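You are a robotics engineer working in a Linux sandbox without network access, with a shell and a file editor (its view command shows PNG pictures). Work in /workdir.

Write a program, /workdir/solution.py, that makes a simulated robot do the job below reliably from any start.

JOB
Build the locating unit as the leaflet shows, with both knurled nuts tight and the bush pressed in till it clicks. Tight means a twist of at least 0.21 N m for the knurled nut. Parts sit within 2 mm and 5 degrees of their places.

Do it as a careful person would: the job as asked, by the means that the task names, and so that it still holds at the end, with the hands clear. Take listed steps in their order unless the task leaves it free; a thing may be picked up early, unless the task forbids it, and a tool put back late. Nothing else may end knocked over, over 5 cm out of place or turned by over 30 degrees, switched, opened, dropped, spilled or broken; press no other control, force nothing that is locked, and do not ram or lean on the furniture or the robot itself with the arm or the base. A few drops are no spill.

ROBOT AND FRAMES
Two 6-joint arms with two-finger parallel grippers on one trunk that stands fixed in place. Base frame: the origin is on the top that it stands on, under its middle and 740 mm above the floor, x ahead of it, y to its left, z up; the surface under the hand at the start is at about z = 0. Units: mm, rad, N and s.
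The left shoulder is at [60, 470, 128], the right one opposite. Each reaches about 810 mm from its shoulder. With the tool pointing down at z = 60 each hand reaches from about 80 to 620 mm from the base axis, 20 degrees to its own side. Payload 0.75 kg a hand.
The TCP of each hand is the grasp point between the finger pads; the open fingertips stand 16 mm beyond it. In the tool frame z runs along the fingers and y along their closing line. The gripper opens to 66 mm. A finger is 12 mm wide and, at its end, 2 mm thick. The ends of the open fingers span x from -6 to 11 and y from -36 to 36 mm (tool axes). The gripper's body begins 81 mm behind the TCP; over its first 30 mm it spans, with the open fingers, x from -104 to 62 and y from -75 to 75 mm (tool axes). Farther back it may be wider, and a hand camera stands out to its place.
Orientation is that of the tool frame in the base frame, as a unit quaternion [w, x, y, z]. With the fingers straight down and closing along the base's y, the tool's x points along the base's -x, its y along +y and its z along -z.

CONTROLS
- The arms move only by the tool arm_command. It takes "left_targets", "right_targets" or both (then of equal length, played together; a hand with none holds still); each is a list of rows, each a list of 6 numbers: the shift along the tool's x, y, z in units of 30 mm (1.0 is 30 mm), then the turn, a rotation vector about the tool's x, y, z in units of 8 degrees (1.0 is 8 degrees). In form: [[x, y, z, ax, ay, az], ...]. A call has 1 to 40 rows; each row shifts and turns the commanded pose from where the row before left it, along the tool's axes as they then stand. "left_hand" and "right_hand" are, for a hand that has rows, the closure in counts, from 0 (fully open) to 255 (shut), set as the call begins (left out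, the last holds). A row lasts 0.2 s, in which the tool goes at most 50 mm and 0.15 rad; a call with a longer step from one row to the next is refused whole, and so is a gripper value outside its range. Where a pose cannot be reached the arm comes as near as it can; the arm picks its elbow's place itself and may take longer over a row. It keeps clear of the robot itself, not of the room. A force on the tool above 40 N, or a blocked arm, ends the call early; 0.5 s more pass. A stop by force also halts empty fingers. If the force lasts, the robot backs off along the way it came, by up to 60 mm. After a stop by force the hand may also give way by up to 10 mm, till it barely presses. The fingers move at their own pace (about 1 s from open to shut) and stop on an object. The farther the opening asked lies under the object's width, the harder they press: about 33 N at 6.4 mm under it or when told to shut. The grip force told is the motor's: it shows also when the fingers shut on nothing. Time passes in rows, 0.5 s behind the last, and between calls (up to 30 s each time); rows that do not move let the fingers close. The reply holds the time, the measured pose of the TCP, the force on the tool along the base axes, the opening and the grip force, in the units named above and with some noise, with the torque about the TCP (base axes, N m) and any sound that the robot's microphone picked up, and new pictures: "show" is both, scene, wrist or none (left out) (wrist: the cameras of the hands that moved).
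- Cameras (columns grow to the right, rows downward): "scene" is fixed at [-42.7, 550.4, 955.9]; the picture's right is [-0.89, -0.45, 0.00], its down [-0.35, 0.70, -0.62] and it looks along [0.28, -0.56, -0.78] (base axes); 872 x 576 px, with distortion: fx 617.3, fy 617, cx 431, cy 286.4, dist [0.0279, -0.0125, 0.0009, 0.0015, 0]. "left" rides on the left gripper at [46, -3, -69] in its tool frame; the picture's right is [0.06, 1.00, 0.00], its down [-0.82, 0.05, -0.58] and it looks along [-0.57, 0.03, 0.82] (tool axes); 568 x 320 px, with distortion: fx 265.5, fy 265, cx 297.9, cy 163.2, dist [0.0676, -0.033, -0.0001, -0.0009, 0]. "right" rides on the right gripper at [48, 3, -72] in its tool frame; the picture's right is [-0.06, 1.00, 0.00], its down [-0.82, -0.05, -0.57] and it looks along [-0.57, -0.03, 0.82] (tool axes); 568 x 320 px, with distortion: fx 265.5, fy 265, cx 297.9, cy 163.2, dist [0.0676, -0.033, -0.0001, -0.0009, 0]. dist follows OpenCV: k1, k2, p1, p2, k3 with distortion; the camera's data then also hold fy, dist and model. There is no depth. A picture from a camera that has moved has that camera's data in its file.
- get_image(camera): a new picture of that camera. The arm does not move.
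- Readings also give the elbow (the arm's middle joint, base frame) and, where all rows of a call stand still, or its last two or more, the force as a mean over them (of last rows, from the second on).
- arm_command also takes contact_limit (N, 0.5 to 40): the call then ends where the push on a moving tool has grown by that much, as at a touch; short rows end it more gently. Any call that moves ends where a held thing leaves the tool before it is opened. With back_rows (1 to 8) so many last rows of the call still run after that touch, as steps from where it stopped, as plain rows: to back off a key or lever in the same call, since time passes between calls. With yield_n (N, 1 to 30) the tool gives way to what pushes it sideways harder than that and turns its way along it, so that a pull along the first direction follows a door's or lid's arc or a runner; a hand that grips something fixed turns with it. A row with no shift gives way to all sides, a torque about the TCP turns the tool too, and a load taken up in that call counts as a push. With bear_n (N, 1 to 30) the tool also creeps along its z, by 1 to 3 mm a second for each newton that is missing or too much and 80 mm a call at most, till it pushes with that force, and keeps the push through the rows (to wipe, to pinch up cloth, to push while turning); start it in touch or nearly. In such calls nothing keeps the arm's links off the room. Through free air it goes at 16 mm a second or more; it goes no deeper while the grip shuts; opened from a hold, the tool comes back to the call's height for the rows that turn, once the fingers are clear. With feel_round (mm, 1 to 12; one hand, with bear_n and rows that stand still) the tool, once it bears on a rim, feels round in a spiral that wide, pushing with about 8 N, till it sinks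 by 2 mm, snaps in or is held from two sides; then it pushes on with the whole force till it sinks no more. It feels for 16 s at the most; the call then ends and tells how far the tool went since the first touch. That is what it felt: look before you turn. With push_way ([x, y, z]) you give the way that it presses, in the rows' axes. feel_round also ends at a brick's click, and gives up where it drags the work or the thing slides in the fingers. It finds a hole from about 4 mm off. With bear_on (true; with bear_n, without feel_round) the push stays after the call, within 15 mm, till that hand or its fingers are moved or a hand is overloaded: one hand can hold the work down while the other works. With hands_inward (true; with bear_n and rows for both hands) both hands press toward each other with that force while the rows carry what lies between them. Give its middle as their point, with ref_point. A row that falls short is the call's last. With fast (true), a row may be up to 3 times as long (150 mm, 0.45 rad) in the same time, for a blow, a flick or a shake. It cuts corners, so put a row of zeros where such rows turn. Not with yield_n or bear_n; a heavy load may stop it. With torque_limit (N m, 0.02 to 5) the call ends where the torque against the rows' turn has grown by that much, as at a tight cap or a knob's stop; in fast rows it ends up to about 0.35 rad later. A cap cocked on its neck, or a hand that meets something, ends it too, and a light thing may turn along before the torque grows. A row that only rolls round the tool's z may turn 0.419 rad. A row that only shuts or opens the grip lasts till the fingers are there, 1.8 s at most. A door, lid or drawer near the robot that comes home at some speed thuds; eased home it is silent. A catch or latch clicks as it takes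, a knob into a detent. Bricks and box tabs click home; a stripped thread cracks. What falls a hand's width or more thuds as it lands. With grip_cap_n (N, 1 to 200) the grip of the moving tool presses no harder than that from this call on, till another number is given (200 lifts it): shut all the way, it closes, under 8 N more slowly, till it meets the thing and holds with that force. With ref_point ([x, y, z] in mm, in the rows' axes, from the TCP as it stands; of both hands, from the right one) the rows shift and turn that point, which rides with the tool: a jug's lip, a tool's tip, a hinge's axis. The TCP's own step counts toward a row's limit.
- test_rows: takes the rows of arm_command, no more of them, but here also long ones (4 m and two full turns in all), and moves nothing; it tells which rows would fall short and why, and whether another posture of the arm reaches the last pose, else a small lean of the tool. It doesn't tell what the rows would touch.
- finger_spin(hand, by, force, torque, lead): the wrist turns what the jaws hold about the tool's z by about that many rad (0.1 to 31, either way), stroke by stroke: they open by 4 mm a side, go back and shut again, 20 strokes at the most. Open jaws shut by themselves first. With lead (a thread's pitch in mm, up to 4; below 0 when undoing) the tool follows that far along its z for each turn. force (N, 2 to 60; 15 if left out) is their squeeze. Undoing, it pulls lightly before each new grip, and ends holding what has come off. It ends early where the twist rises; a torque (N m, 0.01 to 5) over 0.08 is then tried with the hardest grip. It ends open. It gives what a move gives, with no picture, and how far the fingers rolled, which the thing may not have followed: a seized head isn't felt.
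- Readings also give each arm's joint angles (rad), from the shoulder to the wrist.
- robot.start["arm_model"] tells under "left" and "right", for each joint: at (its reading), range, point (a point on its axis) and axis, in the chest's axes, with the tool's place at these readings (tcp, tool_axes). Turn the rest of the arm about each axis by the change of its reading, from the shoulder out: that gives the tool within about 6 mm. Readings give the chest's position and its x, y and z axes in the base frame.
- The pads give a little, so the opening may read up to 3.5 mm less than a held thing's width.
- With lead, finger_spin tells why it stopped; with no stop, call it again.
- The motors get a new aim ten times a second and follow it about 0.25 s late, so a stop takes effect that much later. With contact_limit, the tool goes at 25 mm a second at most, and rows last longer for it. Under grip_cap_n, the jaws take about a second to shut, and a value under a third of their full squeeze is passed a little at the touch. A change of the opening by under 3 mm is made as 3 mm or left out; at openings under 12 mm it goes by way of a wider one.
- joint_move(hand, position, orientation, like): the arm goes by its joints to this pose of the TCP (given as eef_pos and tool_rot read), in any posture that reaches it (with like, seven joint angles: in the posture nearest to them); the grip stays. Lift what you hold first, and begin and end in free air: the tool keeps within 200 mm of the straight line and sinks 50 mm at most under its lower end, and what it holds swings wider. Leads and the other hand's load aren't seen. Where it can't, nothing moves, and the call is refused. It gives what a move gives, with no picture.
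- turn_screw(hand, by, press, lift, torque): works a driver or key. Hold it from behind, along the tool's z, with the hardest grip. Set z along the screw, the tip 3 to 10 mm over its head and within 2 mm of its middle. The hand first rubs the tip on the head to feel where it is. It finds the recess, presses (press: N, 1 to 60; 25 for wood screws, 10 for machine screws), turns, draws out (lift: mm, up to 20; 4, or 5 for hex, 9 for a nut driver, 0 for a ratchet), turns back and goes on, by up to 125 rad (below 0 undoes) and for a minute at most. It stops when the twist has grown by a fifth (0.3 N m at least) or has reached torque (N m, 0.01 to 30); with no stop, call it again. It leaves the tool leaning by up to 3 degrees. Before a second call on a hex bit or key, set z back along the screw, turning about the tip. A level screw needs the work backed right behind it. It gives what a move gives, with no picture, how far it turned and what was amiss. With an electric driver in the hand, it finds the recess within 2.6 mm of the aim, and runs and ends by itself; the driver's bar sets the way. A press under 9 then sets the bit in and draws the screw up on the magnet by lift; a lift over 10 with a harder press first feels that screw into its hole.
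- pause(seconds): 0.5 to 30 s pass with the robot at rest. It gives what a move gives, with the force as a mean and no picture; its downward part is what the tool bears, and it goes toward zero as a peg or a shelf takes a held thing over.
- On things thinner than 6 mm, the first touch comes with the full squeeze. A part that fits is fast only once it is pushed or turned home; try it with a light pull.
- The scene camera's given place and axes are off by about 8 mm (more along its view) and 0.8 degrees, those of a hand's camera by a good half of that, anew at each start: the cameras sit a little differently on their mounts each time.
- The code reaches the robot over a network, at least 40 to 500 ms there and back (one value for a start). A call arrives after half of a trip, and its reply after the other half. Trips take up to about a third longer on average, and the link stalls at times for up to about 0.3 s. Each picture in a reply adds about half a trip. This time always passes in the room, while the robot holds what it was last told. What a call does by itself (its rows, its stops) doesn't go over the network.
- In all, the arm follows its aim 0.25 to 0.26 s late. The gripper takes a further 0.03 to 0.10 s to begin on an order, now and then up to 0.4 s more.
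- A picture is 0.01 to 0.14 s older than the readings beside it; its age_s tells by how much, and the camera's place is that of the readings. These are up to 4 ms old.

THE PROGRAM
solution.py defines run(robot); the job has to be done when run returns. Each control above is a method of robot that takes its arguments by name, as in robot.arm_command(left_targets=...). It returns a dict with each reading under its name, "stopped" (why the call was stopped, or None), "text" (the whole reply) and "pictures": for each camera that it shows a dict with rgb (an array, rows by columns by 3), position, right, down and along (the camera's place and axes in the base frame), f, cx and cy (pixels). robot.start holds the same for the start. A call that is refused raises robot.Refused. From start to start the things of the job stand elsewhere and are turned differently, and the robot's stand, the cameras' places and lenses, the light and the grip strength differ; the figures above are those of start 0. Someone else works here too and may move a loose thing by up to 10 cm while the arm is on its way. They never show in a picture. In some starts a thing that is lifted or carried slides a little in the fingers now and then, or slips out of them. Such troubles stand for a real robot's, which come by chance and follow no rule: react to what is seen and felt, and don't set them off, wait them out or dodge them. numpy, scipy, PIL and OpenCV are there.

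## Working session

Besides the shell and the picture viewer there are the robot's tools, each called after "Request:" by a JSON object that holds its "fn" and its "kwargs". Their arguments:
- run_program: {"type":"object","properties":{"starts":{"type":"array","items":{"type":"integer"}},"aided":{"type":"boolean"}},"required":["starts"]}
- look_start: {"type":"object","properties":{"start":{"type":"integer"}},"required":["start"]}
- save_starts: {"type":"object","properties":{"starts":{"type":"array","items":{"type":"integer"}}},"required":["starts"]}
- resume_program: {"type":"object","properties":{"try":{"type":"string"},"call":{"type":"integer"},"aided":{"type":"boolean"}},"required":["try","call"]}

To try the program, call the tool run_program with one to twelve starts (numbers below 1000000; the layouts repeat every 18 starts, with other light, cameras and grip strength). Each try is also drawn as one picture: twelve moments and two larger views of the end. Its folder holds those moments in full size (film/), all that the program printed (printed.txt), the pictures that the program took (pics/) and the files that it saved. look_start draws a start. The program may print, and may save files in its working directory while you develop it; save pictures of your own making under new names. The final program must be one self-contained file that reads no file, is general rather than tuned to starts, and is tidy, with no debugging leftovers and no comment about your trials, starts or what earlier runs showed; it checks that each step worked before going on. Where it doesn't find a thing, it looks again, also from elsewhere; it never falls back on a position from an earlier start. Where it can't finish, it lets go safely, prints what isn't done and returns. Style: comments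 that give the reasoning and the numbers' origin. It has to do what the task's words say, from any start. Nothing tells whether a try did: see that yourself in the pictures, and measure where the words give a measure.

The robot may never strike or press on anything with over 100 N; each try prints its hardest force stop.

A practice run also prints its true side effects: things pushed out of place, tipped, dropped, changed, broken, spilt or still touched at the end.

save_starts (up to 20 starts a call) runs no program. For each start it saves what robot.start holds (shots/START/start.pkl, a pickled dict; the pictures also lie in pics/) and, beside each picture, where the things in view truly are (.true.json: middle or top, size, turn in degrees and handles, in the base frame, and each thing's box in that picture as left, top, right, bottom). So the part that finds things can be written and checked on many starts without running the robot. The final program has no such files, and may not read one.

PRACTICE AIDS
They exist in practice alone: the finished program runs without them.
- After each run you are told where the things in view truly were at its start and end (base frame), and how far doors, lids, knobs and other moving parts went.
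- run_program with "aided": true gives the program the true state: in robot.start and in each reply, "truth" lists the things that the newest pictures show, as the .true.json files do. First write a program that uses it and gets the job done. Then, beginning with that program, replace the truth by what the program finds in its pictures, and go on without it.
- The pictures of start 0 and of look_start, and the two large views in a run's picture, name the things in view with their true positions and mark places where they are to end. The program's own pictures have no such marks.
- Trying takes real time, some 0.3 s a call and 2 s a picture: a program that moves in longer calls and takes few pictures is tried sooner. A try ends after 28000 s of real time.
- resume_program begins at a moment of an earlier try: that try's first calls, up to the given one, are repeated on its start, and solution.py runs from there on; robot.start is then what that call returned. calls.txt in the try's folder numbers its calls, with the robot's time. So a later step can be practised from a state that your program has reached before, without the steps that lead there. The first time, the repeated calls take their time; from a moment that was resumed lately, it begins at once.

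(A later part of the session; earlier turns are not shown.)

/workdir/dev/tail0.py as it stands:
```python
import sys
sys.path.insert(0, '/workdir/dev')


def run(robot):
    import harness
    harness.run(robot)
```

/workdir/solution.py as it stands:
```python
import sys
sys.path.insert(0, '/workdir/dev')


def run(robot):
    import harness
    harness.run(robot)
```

View /workdir/tmp/a.png

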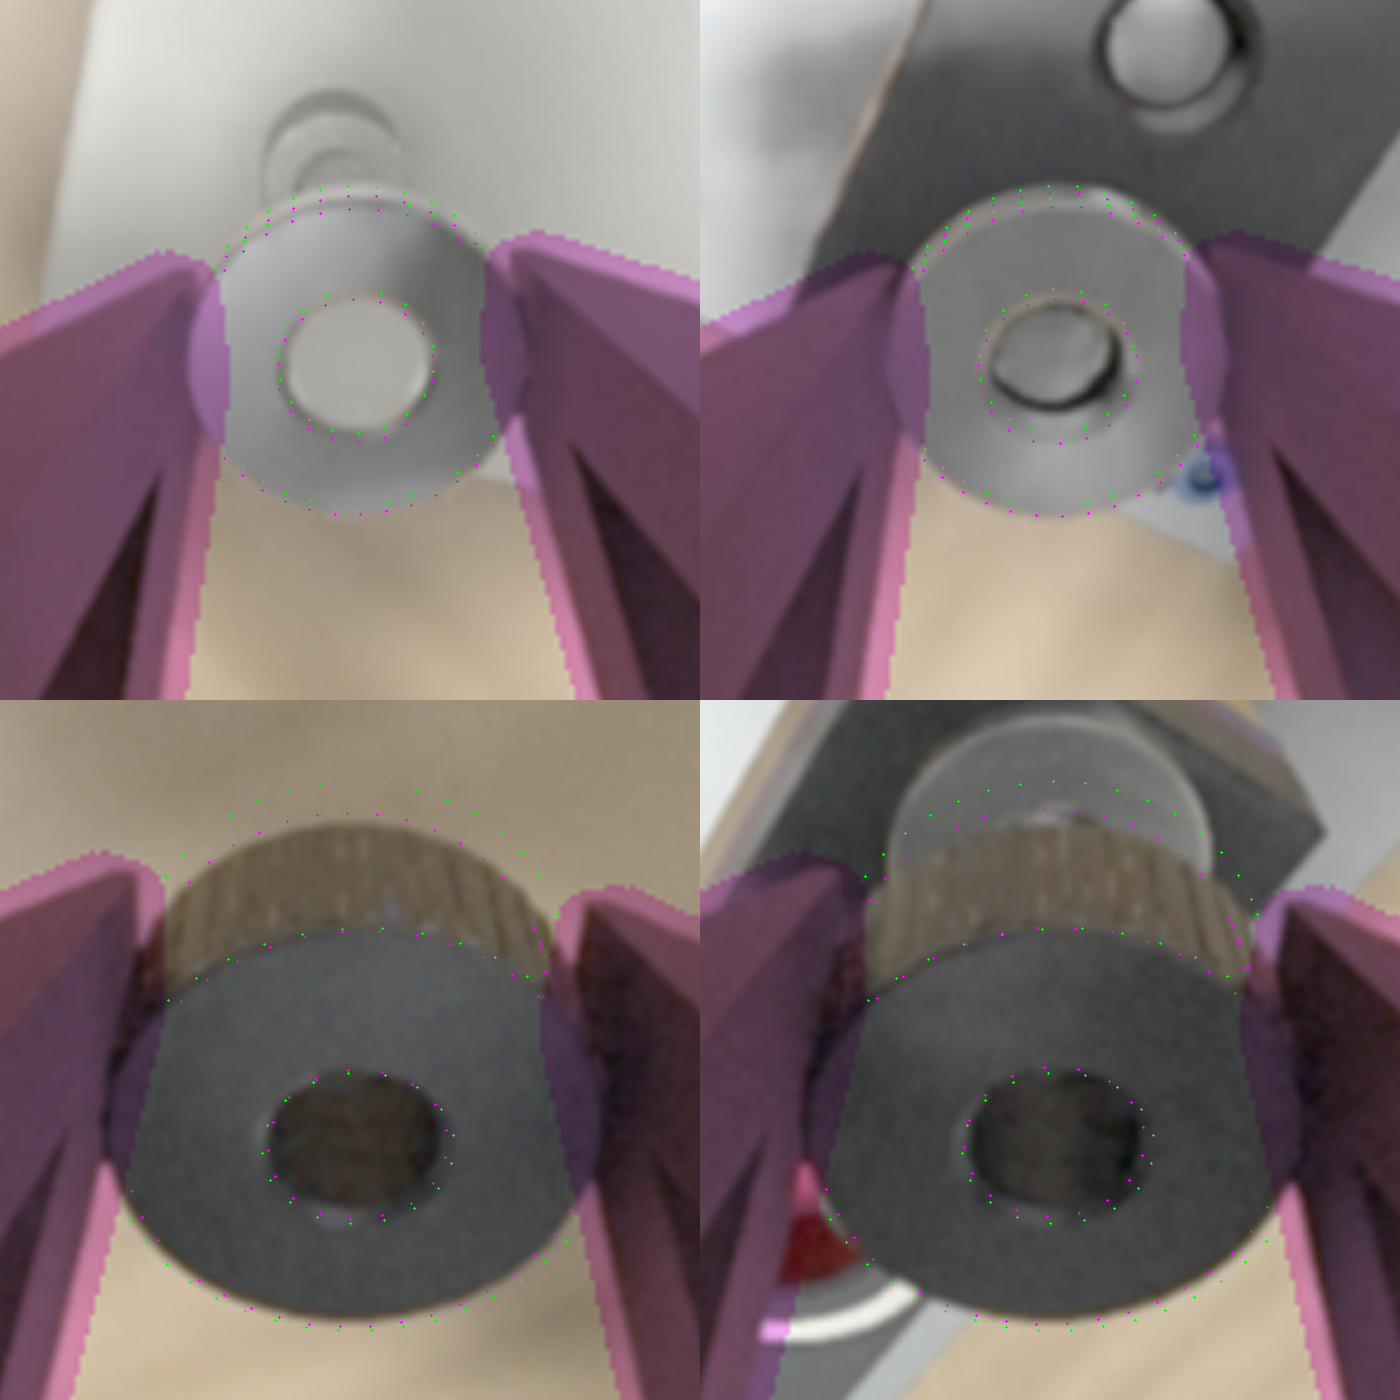

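```bash
cd /workdir && wc -l src/*.py dev/*.py && cat build.sh && ls runs
```

```text
   117 src/a_geometry.py
   176 src/b_shapes.py
   201 src/c_vision.py
   255 src/d_world.py
   250 src/e_arm.py
    85 src/f_plan.py
   346 src/g_job.py
  1430 dev/S.py
    18 dev/cfg.py
    27 dev/dbg.py
    43 dev/dims.py
     8 dev/ed.py
    32 dev/est.py
    27 dev/ex.py
    70 dev/fit.py
   104 dev/harness.py
    64 dev/kin.py
    13 dev/lg.py
    11 dev/ov.py
     7 dev/tail0.py
  3284 total
#!/bin/bash
# build.sh: joins src/*.py into dev/S.py and solution.py; "build.sh dev" puts the dev harness into solution.py instead
cd /workdir; cat src/[a-z]_*.py > dev/S.py
if [ -n "$1" ]; then cp dev/tail0.py solution.py; else cp dev/S.py solution.py; fi
python -c "import ast;ast.parse(open('dev/S.py').read())"
002_start1
003_start0
004_start4
005_start13
005_start16
005_start6
006_start13
007_start13
008_start13
009_start9
010_start0
010_start2
011_start0
011_start2
```

```bash
cd /workdir && cat src/a_geometry.py src/b_shapes.py
```

```text
"""Builds the locating unit: dowels, riser, blue and red shim, retainer, washers, nuts, bush, ring, pin.

The arms' readings are off by several degrees while the fits have a few tenths of a millimetre of play, so
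everything rests on the cameras. Each thing has a small model whose edges are fitted to the pictures, and one
Kalman filter holds the poses of all things together with the errors of the joints and of the camera mounts.
Before a part is put in, the part and its seat are measured in the same picture, where those errors cancel.

Units are mm, rad and N. A pose is a 4 x 4 matrix; a twist is a shift followed by a rotation vector.
"""
import itertools
from functools import cached_property

import cv2
import numpy as np

DEG = np.pi / 180
HANDS = ('left', 'right')


# ---------------------------------------------------------------------------------------------- rigid motions

def rot_x(angle):
    c, s = np.cos(angle), np.sin(angle)
    return np.array([[1, 0, 0], [0, c, -s], [0, s, c]])


def rot_y(angle):
    c, s = np.cos(angle), np.sin(angle)
    return np.array([[c, 0, s], [0, 1, 0], [-s, 0, c]])


def rot_z(angle):
    c, s = np.cos(angle), np.sin(angle)
    return np.array([[c, -s, 0], [s, c, 0], [0, 0, 1]])


def pose(place=(0, 0, 0), rotation=np.eye(3)):
    matrix = np.eye(4)
    matrix[:3, :3], matrix[:3, 3] = rotation, place
    return matrix


def inverse(matrix):
    return pose(-matrix[:3, :3].T @ matrix[:3, 3], matrix[:3, :3].T)


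def apply(matrix, points):
    return np.asarray(points, float) @ matrix[:3, :3].T + matrix[:3, 3]


def raised(matrix, height):
    return pose((0, 0, height)) @ matrix


def moved(matrix, twist):
    """The pose after a twist along its own axes."""
    return matrix @ pose(twist[:3], cv2.Rodrigues(np.array(twist[3:], float))[0])


def between(first, second):
    """The twist that takes the first pose to the second."""
    step = inverse(first) @ second
    return np.r_[step[:3, 3], cv2.Rodrigues(step[:3, :3].copy())[0].ravel()]


def adjoint(matrix):
    """Carries a small twist from a pose's own axes to those of its parent."""
    result = np.zeros((6, 6))
    result[:3, :3] = result[3:, 3:] = matrix[:3, :3]
    result[:3, 3:] = np.cross(matrix[:3, 3], matrix[:3, :3].T).T
    return result


def heading(vector):
    return np.arctan2(vector[1], vector[0])


def unit(vectors):
    return vectors / (np.linalg.norm(vectors, axis=-1, keepdims=True) + 1e-12)


# ---------------------------------------------------------------------------------------------- the arms' build

DOWN = np.diag([-1.0, 1.0, -1.0])
SHOULDER = {'left': np.array([60.0, 470.0, 128.0]), 'right': np.array([60.0, -470.0, 128.0])}
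# From robot.start['arm_model']: the elbow lies 300 mm along and 60 mm off the upper arm, the wrist 300 mm
# farther on, and the TCP 199.7 mm beyond the wrist.
UPPER_ARM, ELBOW_OFFSET, FOREARM, HAND = np.hypot(300, 60), np.arctan2(60, 300), 300.0, 199.7


def links(hand, q):
    """Each joint's axis and a point on it (waist, shoulder, elbow, forearm, pitch, roll), and the tool's pose."""
    waist = rot_z(q[0])
    elbow = SHOULDER[hand] + (waist @ rot_y(q[1] + ELBOW_OFFSET))[:, 2] * UPPER_ARM
    forearm = waist @ rot_y(q[1] + q[2]) @ rot_z(q[3])
    wrist = elbow + forearm[:, 2] * FOREARM
    tool = forearm @ rot_y(q[4]) @ rot_z(q[5])
    axes = np.array([waist[:, 2], waist[:, 1], waist[:, 1], forearm[:, 2], forearm[:, 1], tool[:, 2]])
    points = np.array([SHOULDER[hand], SHOULDER[hand], elbow, wrist, wrist, wrist])
    return axes, points, pose(wrist + tool[:, 2] * HAND, tool)


def forward(hand, q):
    return links(hand, q)[2]


def joints_for(hand, tool):
    """Joint angles for a tool pose, elbow up. Beyond the reach the arm is stretched out toward it."""
    wrist = tool[:3, 3] - tool[:3, 2] * HAND - SHOULDER[hand]
    bend = np.arccos(np.clip((wrist @ wrist - UPPER_ARM ** 2 - FOREARM ** 2) / (2 * UPPER_ARM * FOREARM), -1, 1))
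    upper = (np.arctan2(np.hypot(wrist[0], wrist[1]), wrist[2])
             - np.arctan2(FOREARM * np.sin(bend), UPPER_ARM + FOREARM * np.cos(bend)))
    rest = (rot_z(heading(wrist)) @ rot_y(upper + bend)).T @ tool[:3, :3]
    return np.array([heading(wrist), upper - ELBOW_OFFSET, bend + ELBOW_OFFSET, np.arctan2(rest[1, 2], rest[0, 2]),
                     np.arccos(np.clip(rest[2, 2], -1, 1)), np.arctan2(rest[2, 1], -rest[2, 0])])


# ---------------------------------------------------------------------------------------------- models of the things

def line(start, end, spacing=3.5):
    """Edge samples, each a point and a tangent."""
    start, end = np.array(start, float), np.array(end, float)
    count = max(2, round(np.linalg.norm(end - start) / spacing))
    along = (np.arange(count)[:, None] + 0.5) / count
    return np.c_[start + along * (end - start), np.tile(unit(end - start), (count, 1))]


def outline(corners, spacing=3.5):
    return np.vstack([line(a, b, spacing) for a, b in zip(corners, corners[1:] + corners[:1])])


def rectangle(half_x, half_y, z, x=0, spacing=3.5):
    return outline([(x + i * half_x, j * half_y, z) for i, j in ((-1, -1), (1, -1), (1, 1), (-1, 1))], spacing)


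def circle(radius, z, x=0, y=0):
    angles = np.linspace(0, 2 * np.pi, max(16, round(3 * radius)), endpoint=False)
    c, s = np.cos(angles), np.sin(angles)
    return np.c_[x + radius * c, y + radius * s, z + 0 * c, -s, c, 0 * c]


def block(half_x, half_y, height, x=0):
    """A solid: its middle's pose, its half sizes, and whether it is round about its z."""
    return pose((x, 0, height / 2)), (half_x, half_y, height / 2), False


def cylinder(radius, bottom, top, x=0, y=0):
    return pose((x, y, (bottom + top) / 2)), (radius, radius, (top - bottom) / 2), True


class Solids:
    """Blocks and cylinders, for lines of sight and for distances."""

    def __init__(self, solids):
        self.inverses = np.array([inverse(middle) for middle, _, _ in solids]).reshape(-1, 4, 4)
        self.halves = np.array([half for _, half, _ in solids], float).reshape(-1, 1, 3)
        self.round = np.array([is_round for _, _, is_round in solids], bool).reshape(-1, 1)

    def _local(self, points):
        return points @ self.inverses[:, :3, :3].transpose(0, 2, 1) + self.inverses[:, None, :3, 3]

    def hide(self, points, eye):
        """Which points are hidden from the eye. The solids are shrunk a little, so their own edges are not."""
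        half = self.halves - 0.5
        start = self._local(points)
        way = self._local(eye[None]) - start + 1e-9
        one, other = (-half - start) / way, (half - start) / way
        enter, leave = np.minimum(one, other).max(2), np.maximum(one, other).min(2)
        square = (way[..., :2] ** 2).sum(2)
        nearest = -(start[..., :2] * way[..., :2]).sum(2) / square
        chord = np.sqrt(np.maximum(nearest ** 2 - ((start[..., :2] ** 2).sum(2) - half[..., 0] ** 2) / square, 0))
        enter = np.where(self.round, np.maximum(enter, nearest - chord), enter)
        leave = np.where(self.round, np.minimum(leave, nearest + chord), leave)
        return (np.minimum(leave, 1) > np.maximum(enter, 0)).any(0)

    def distance(self, points):
        """From each point to the nearest solid; below zero inside."""
        local = self._local(points)
        out = np.abs(local) - self.halves
        radial = np.hypot(local[..., 0], local[..., 1]) - self.halves[..., 0]
        out[..., 0] = np.where(self.round, radial, out[..., 0])
        out[..., 1] = np.where(self.round, -1e3, out[..., 1])
        return (np.linalg.norm(np.maximum(out, 0), axis=2) + np.minimum(out.max(2), 0)).min(0, initial=1e3)


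class Shape:
    """A thing's solids, edges and colour, with the origin in the middle of its underside.

    turned holds (x, y, profile of radii and heights) of its round portions, whose outline depends on the view;
    skin holds points that show its colour, beside points that don't; period is the turn after which it looks
    alike (0 if it is round); contrast scales how strong an edge has to be.
    """

    def __init__(self, solids=(), edges=(), turned=(), skin=(), beside=(), colour=None, period=0.0, contrast=1.0):
        self.solids, self.colour, self.period, self.contrast = list(solids), colour, period, contrast
        self.fixed_edges = np.vstack([np.zeros((0, 6)), *edges])
        self.skin, self.beside = (np.vstack([np.zeros((0, 6)), *samples])[:, :3] for samples in (skin, beside))
        flanks = [np.zeros((0, 5))]
        for x, y, profile in turned:
            for (r0, z0), (r1, z1) in zip(profile, profile[1:]):
                if z1 > z0:
                    self.solids.append(cylinder(min(r0, r1), z0, z1, x, y))
                    flanks += [[x, y, r, z, (r1 - r0) / (z1 - z0)] for r, _, z, *_ in line((r0, 0, z0), (r1, 0, z1), 2.2)]
        self.flanks = np.vstack(flanks)
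        self.body = Solids(self.solids)
        self.height = max([middle[2, 3] + half[2] for middle, half, _ in self.solids], default=0)
        self.radius = np.linalg.norm(self.fixed_edges[:, :2], axis=1).max(initial=0)

    def edges(self, eye):
        """The edge samples that the thing itself doesn't hide from an eye given in its own frame.

        A last column is 1 for a true edge and 0 for the outline of a round flank.
        """
        x, y, radius, z, slope = self.flanks.T
        grazing = (radius + slope * (eye[2] - z)) / (np.hypot(eye[0] - x, eye[1] - y) + 1e-9)
        samples = [np.c_[self.fixed_edges, np.ones(len(self.fixed_edges))]]
        for side in (-1, 1):
            angle = np.arctan2(eye[1] - y, eye[0] - x) + side * np.arccos(np.clip(grazing, -1, 1))
            c, s = np.cos(angle), np.sin(angle)
            samples.append(np.c_[x + radius * c, y + radius * s, z, slope * c, slope * s, 1 + 0 * c, 0 * c][abs(grazing) < 0.9])
        samples = np.vstack(samples)
        return samples[~self.body.hide(samples[:, :3], eye)]


def plate(thickness, colour, marks=()):
    """The plates are 124 x 40 mm, with holes for the studs and the dowels."""
    holes = [circle(radius, thickness, side * x) for side in (-1, 1) for x, radius in ((STUD_Y, 5.7), (DOWEL_Y, 6.3))]
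    corners = [line((x, y, 0), (x, y, thickness)) for x in (-61.9, 61.9) for y in (-19.9, 19.9)]
    return Shape([block(62, 20, thickness)], [rectangle(62, 20, thickness), rectangle(61.5, 19.5, 0), *corners, *holes, *marks],
                 skin=[line((-60, y, thickness), (60, y, thickness), 10) for y in (-14, 14)], colour=colour, period=np.pi)


def round_part(profile, rims, skin, colour):
    return Shape(edges=[circle(*rim) for rim in rims], turned=[(0, 0, profile)],
                 skin=[circle(*ring) for ring in skin], colour=colour)


def leaflet():
    """A sheet of 421 x 303 mm leaning back by 30 degrees on a prop; the origin is under the sheet's middle."""
    sheet, prop = pose((-76, 0, 2), rot_y(30 * DEG)), pose((117, 0, 0), rot_y(-9 * DEG))
    face = [tuple(corner) for corner in apply(sheet, [(0, -210.5, 0), (0, 210.5, 0), (0, 210.5, 303), (0, -210.5, 303)])]
    slabs = [(sheet @ pose((10, 0, 151)), (10, 210, 151), False), (prop @ pose((-10, 0, 132)), (10, 210, 132), False)]
    return Shape(slabs, [outline(face, 9)], colour='white', period=2 * np.pi, contrast=1.5, beside=[line((-95, -200, 0), (-95, 200, 0), 20)],
                 skin=[line(*apply(sheet, [(-1, -200, up), (-1, 200, up)]), 40) for up in (30, 120, 210, 285)])


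# All sizes were measured by fitting these models to close pictures from many sides.
BASE_TOP, BOARD_TOP, RAIL_TOP, STUD_TOP = 24.0, 22.0, 20.0, 90.0
DOWEL_Y, STUD_Y = 26.0, 48.0
SHAPES = {
    'base': Shape([block(54.5, 89.5, BASE_TOP)],
                  [rectangle(54.3, 89.2, BASE_TOP), rectangle(54.6, 89.5, 0, spacing=7), rectangle(6.9, 45, BASE_TOP, -42.1)]
                  + [circle(6.5, BASE_TOP, 0, y) for y in (-DOWEL_Y, DOWEL_Y)]
                  + [circle(3.9, STUD_TOP, 0, y) for y in (-STUD_Y, STUD_Y)]
                  + [circle(5, 28.3, x, y) for x in (-41, 41) for y in (-76, 76)],
                  turned=[(0, y, [(4.8, BASE_TOP), (4.8, STUD_TOP)]) for y in (-STUD_Y, STUD_Y)],
                  skin=[rectangle(27, 82, BASE_TOP, spacing=15), line((48, -60, BASE_TOP), (48, 60, BASE_TOP), 15)],
                  colour='steel', period=2 * np.pi),
    'board': Shape([block(130, 75, BOARD_TOP)], [rectangle(129.6, 74.6, BOARD_TOP, spacing=6), rectangle(129.6, 74.4, 0, spacing=12)],
                   skin=[rectangle(122, 67, BOARD_TOP, spacing=25), line((-100, 0, BOARD_TOP), (100, 0, BOARD_TOP), 25)],
                   beside=[rectangle(145, 90, 0, spacing=25)], colour='white', period=np.pi),
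    'leaflet': leaflet(),
    'rails': Shape([block(5, 38, RAIL_TOP, x) for x in (-33, 33)]),
    'riser': plate(30, 'yellow'),
    'blue shim': plate(5, 'blue'),
    'green shim': plate(4, 'green'),
    'red shim': plate(3, 'red'),
    'retainer': plate(14, 'black', [circle(11.5, 14), circle(14.85, 14.5), circle(18, 14.5)]),
    'dowel': round_part([(5.9, 0), (5.9, 65)], [(5.9, 1), (4.9, 65)], [(6, 35), (6, 55)], 'steel'),
    'washer': round_part([(12.8, 0), (12.8, 4)], [(12.8, 0.3), (12.8, 3.5), (6, 3.8)], [(9.5, 4)], 'steel'),
    'nut': round_part([(15, 0), (15, 20)], [(15, 1), (14.75, 20.2), (5.6, 20.2)], [(10, 20), (15, 10)], 'black'),
    'bush': round_part([(11.3, 0), (11.3, 14), (13.8, 14), (13.8, 17)], [(11.3, 1.2), (13.7, 17), (8.5, 17)],
                       [(11, 17), (11.3, 6)], 'brass'),
    'ring': round_part([(16.9, 0), (16.9, 12)], [(16.85, 0), (16.85, 11.7), (8.4, 11.7)], [(12.7, 12)], 'orange'),
    'pin': round_part([(7.7, 0), (7.7, 27), (11.45, 27), (11.45, 56), (9, 66), (4, 74)], [(7.7, 0), (11.45, 27), (4, 74)],
                      [(11.45, 45), (10.2, 61), (6.5, 70)], 'polished'),
}
# The robot's own stand: the camera mast at the origin, and each arm's foot plate and turret.
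STAND = [cylinder(50, 0, 50), cylinder(35, 50, 400, -10)] + [
    cylinder(radius, 0, top, *SHOULDER[hand][:2]) for hand in HANDS for radius, top in ((105, 15), (70, 130))]


def finger_outline(width, side):
    """A finger as its hand's camera sees it (tool frame): down its back, round its tip and up its inner edge."""
    corners = np.array([(14.79, 14.87, -15), (9.01, 2.17, 14), (7.5, 0, 15.35), (0, 0, 15.1), (-1.38, 0, 14), (-21.18, 5.53, -40)])
    return (corners + (0, width / 2, 0)) * (1, side, 1)


def fingers(width):
    outlines = [finger_outline(width, side) for side in (-1, 1)]
    return Shape(edges=[line(corners[i], corners[i + 1], 1.5) for corners in outlines for i in (0, 2, 4)], contrast=4)
```

```bash
cd /workdir && cat src/c_vision.py
```

```text
# ---------------------------------------------------------------------------------------------- pictures

# Ranges of log(red / green), log(blue / green) and log(green), each less that of the wooden top in the same
# camera, which takes out the light and the colour cast. They were read off the things in many pictures.
COLOURS = {
    'white': ((-0.26, -0.12), (0.17, 0.36), (-0.25, 1.0)),
    'steel': ((-0.3, -0.12), (0.19, 0.45), (-0.5, 1.0)),
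    'polished': ((-0.3, 0.02), (0.0, 0.45), (-0.8, 0.8)),
    'black': ((-0.32, -0.08), (0.17, 0.5), (-2.5, -0.2)),
    'yellow': ((-0.18, 0.1), (-2.0, -0.38), (-0.1, 0.8)),
    'brass': ((-0.2, 0.1), (-2.0, 0.3), (-0.8, 0.9)),
    'orange': ((0.22, 0.8), (-1.0, 0.05), (-0.6, 0.5)),
    'red': ((0.38, 1.5), (0.17, 0.5), (-1.3, 0.3)),
    'green': ((-1.8, -0.65), (-0.4, 0.25), (-0.6, 0.6)),
    'blue': ((-1.5, -0.5), (0.68, 1.4), (-1.0, 0.4)),
}


def sample(image, pixels, how=cv2.INTER_LINEAR):
    pixels = pixels.astype(np.float32)
    return cv2.remap(image, pixels[..., 0], pixels[..., 1], how)


class View:
    """A picture freed of its distortion. Poses are given in the camera's frame."""

    def __init__(self, picture, camera):
        self.camera = camera
        self.focal, self.centre = np.array([picture['f'], picture['fy']]), np.array([picture['cx'], picture['cy']])
        matrix = np.array([[self.focal[0], 0, self.centre[0]], [0, self.focal[1], self.centre[1]], [0, 0, 1]])
        height, width = picture['rgb'].shape[:2]
        u, v = cv2.initUndistortRectifyMap(matrix, np.array(picture['dist'], float), None, matrix, (width, height), cv2.CV_32F)
        straight = cv2.remap(picture['rgb'].astype(np.float32), u, v, cv2.INTER_CUBIC, borderMode=cv2.BORDER_REPLICATE)
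        self.image = np.maximum(cv2.GaussianBlur(straight, (0, 0), 0.7), 0)
        self.valid = ((u > 2) & (u < width - 3) & (v > 2) & (v < height - 3)).astype(np.uint8)
        self.valid[[0, -1]] = self.valid[:, [0, -1]] = 0
        self.frame = self.valid.copy()
        # Slopes are taken as a share of the brightness around, so that an edge in the shade counts as well.
        self.brightness = cv2.GaussianBlur(self.image.mean(2), (0, 0), 4) + 40
        self.slopes = [cv2.Sobel(self.image, -1, i, 1 - i, scale=1 / 8) for i in (1, 0)]
        self.wood = np.zeros(3)
        self.likeness = {}

    def project(self, points):
        return points[..., :2] / np.maximum(points[..., 2:], 1) * self.focal + self.centre

    def shows(self, points):
        pixels = np.clip(self.project(points).round(), 0, np.array(self.valid.shape[::-1]) - 1).astype(int)
        return (self.valid[pixels[..., 1], pixels[..., 0]] > 0) & (points[..., 2] > 20)

    def normals(self, points, tangents):
        along = unit(self.project(points + 0.1 * tangents) - self.project(points))
        return np.c_[-along[:, 1], along[:, 0]]

    def with_fingers(self):
        self.valid = self.frame.copy()
        return self

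    def mask_fingers(self, tool, width):
        self.with_fingers()
        self.likeness = {}
        self.__dict__.pop('ridges', None)
        for side in (-1, 1):
            corners = self.project(apply(tool, finger_outline(width, side)))
            # Behind its tapered end a finger widens and fills the picture's lower corner.
            back = corners[0] + 0.15 * (corners[0] - corners[1])
            beyond = [corners[-1] + 3 * (corners[-1] - corners[-2]), (back[0] + side * 900, 2000), back + (side * 900, -150), back]
            polygon = [np.vstack([corners, beyond]).round().astype(np.int32)]
            cv2.fillPoly(self.valid, polygon, 0)
            cv2.polylines(self.valid, polygon, True, 0, 7)

    @cached_property
    def tints(self):
        red, green, blue = np.log(self.image + 10).transpose(2, 0, 1)
        return np.dstack([red - green, blue - green, green])

    def like(self, colour):
        """How well each pixel fits a colour, from 0 to 1."""
        if colour not in self.likeness:
            low, high = np.array(COLOURS[colour]).T + self.wood
            outside = np.maximum(np.maximum(low - self.tints, self.tints - high), 0) / (0.06, 0.08, 0.15)
            self.likeness[colour] = (np.exp(-0.5 * (outside ** 2).sum(2)) * self.valid).astype(np.float32)
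        return self.likeness[colour]

    @staticmethod
    def strength(contrast):
        """Grain and noise stay under about 1.5 % of the brightness a pixel; 5 % is a clear edge."""
        return np.clip((contrast - 0.015) / 0.035, 0, 1)

    @cached_property
    def ridges(self):
        """Thin edges as vectors at twice their angle, so that clutter of all directions sums to nothing."""
        across, down = self.slopes
        double = np.dstack([(across ** 2 - down ** 2).sum(2), 2 * (across * down).sum(2)])
        size = np.sqrt(np.linalg.norm(double, axis=2))
        angle = 0.5 * np.arctan2(double[..., 1], double[..., 0])
        grid, step = np.dstack(np.indices(size.shape)[::-1]), np.dstack([np.cos(angle), np.sin(angle)])
        crest = (size >= sample(size, grid + step)) & (size > sample(size, grid - step))
        return (unit(double) * (self.strength(size / self.brightness) * crest * self.valid)[..., None]).astype(np.float32)

    def crossings(self, pixels, normals, reach, contrast):
        """The edges met along each normal: their offsets in pixels and their strengths."""
        offsets = np.arange(-reach, reach + 0.1, 0.5)
        path = pixels[:, None] + offsets[:, None] * normals[:, None]
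        across, down = (sample(slope, path, cv2.INTER_CUBIC) for slope in self.slopes)
        nx, ny = normals.T[:, :, None, None]
        size, skew = np.linalg.norm(across * nx + down * ny, axis=2), np.linalg.norm(across * ny - down * nx, axis=2)
        before, here, after = size[:, :-2], size[:, 1:-1], size[:, 2:]
        crest = (here > before) & (here >= after) & (here > 1.6 * skew[:, 1:-1])
        crest &= sample(self.valid, path[:, 1:-1], cv2.INTER_NEAREST) > 0
        peak = np.clip(0.25 * (before - after) / np.minimum(before - 2 * here + after, -1e-6), -0.5, 0.5)
        return offsets[1:-1] + peak, crest * self.strength(here / contrast / np.maximum(sample(self.brightness, path[:, 1:-1]), 40))


class Match:
    """A shape fitted to the edges in a view.

    It starts from one pose and is held near the expected one by that pose's covariance. The outcome: pose,
    information (what the picture alone tells about it), seen (the share of its edges in sight), quality (the
    share of those that were found), rims (the same without the flanks, which fit as well when the thing slides
    along them) and colour (how well its skin has the right one).
    """

    def __init__(self, view, shape, start, expected, covariance, others, reach):
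        self.view, self.shape, self.pose = view, shape, start
        self.seen = self.quality = self.rims = self.colour = self.strain = self.rest = 0.0
        firmness = np.linalg.inv(covariance)
        # Each sample is drawn to the edges near it; "near" narrows from the reach down to under a pixel.
        for widths in np.geomspace(reach / 2, 0.7, 12).reshape(4, 3):
            samples = shape.edges(inverse(self.pose)[:3, 3])
            in_sight = self._in_sight(samples[:, :3], others)
            self.seen, samples = in_sight.sum() / max(len(samples), 1), samples[in_sight]
            if len(samples) < 12:
                self.seen = 0.0
                return
            points, rotation = apply(self.pose, samples[:, :3]), self.pose[:3, :3]
            pixels, normals = view.project(points), view.normals(points, samples[:, 3:6] @ rotation.T)
            pull = normals * view.focal / points[:, 2:]
            pull = np.c_[pull, -(pull * points[:, :2]).sum(1) / points[:, 2]] @ rotation
            jacobian = np.c_[pull, np.cross(samples[:, :3], pull)]
            offsets, strengths = view.crossings(pixels, normals, np.ceil(2 * widths[0]) + 1, shape.contrast)
            # Neighbouring samples err alike, so all together count as 40 at most, of half a pixel each.
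            trust = min(1, 40 / len(samples), len(np.unique(pixels // 3, axis=0)) / len(samples)) / 0.5 ** 2
            step, strain = np.zeros(6), between(expected, self.pose)
            for width in np.repeat(widths, 2):
                near = strengths * np.exp(-0.5 * ((offsets - (jacobian @ step)[:, None]) / width) ** 2)
                total = near.sum(1) + 1e-9
                weighted = jacobian.T * (trust * total / (total + 0.25))
                self.information, pull = weighted @ jacobian, weighted @ ((near * offsets).sum(1) / total)
                step = np.linalg.solve(self.information + firmness, pull - firmness @ strain)
            self.pose, self.pull = moved(self.pose, step), pull - self.information @ step
        found = (strengths * (abs(offsets - (jacobian @ step)[:, None]) < 1.0)).max(1)
        self.quality, self.rims = found.mean(), found @ samples[:, 6] / max(samples[:, 6].sum(), 1)
        self.strain = np.sqrt((strain + step) @ firmness @ (strain + step))
        self.colour = self._likeness(shape.skin, others, 1) * (1 - self._likeness(shape.beside, others, 0))

    def _likeness(self, points, others, unseen):
        points = points[~self.shape.body.hide(points, inverse(self.pose)[:3, 3])]
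        points = apply(self.pose, points[self._in_sight(points, others)])
        return sample(self.view.like(self.shape.colour), self.view.project(points)[None]).mean() if len(points) else unseen

    @property
    def merit(self):
        return (self.quality + self.rims) / 2 * (0.5 + 0.5 * self.colour) * min(1, 0.5 + self.seen) - 0.01 * self.strain

    @property
    def convincing(self):
        return self.seen > 0.15 and self.quality > 0.5 and self.colour > 0.4 and self.strain < 6

    def _in_sight(self, points, others):
        points = apply(self.pose, points)
        return self.view.shows(points) & ~others.hide(points, np.zeros(3))


def best_shifts(view, shape, starts, plane, radius):
    """Slides each start pose over a disc in a plane (two unit vectors); gives (score, pose), the best first."""
    pixel = max(starts[0][2, 3], 50) / view.focal[0]
    blur = float(np.clip(radius / pixel / 8, 1.5, 5).round(0))
    key = ('ridges', blur)
    if key not in view.likeness:
        view.likeness[key] = cv2.GaussianBlur(view.ridges, (0, 0), blur) * np.float32(2.5 * blur)
    steps = np.arange(-radius, radius + 1e-6, radius / np.ceil(radius / (1.4 * blur * pixel)))
    shifts = np.array([(a, b) for a in steps for b in steps if np.hypot(a, b) <= radius + 1e-6]) @ plane
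    found = []
    for start in starts:
        eye = inverse(start)[:3, 3]
        samples = shape.edges(eye)
        samples = samples[::len(samples) // 130 + 1]
        points = apply(start, samples[:, :3])
        nx, ny = view.normals(points, samples[:, 3:6] @ start[:3, :3].T).T
        ridges = sample(view.likeness[key], view.project(points + shifts[:, None]))
        scores = np.minimum(ridges[..., 0] * (nx * nx - ny * ny) + ridges[..., 1] * 2 * nx * ny, 1).mean(1)
        skin = apply(start, shape.skin[~shape.body.hide(shape.skin, eye)])
        if len(skin):
            scores *= 0.2 + sample(view.like(shape.colour), view.project(skin + shifts[:, None])).mean(1)
        if len(shape.beside):
            scores *= 1 - sample(view.like(shape.colour), view.project(apply(start, shape.beside) + shifts[:, None])).mean(1)
        found.append((scores.max(), pose(shifts[scores.argmax()]) @ start))
    return sorted(found, key=lambda entry: -entry[0])
```

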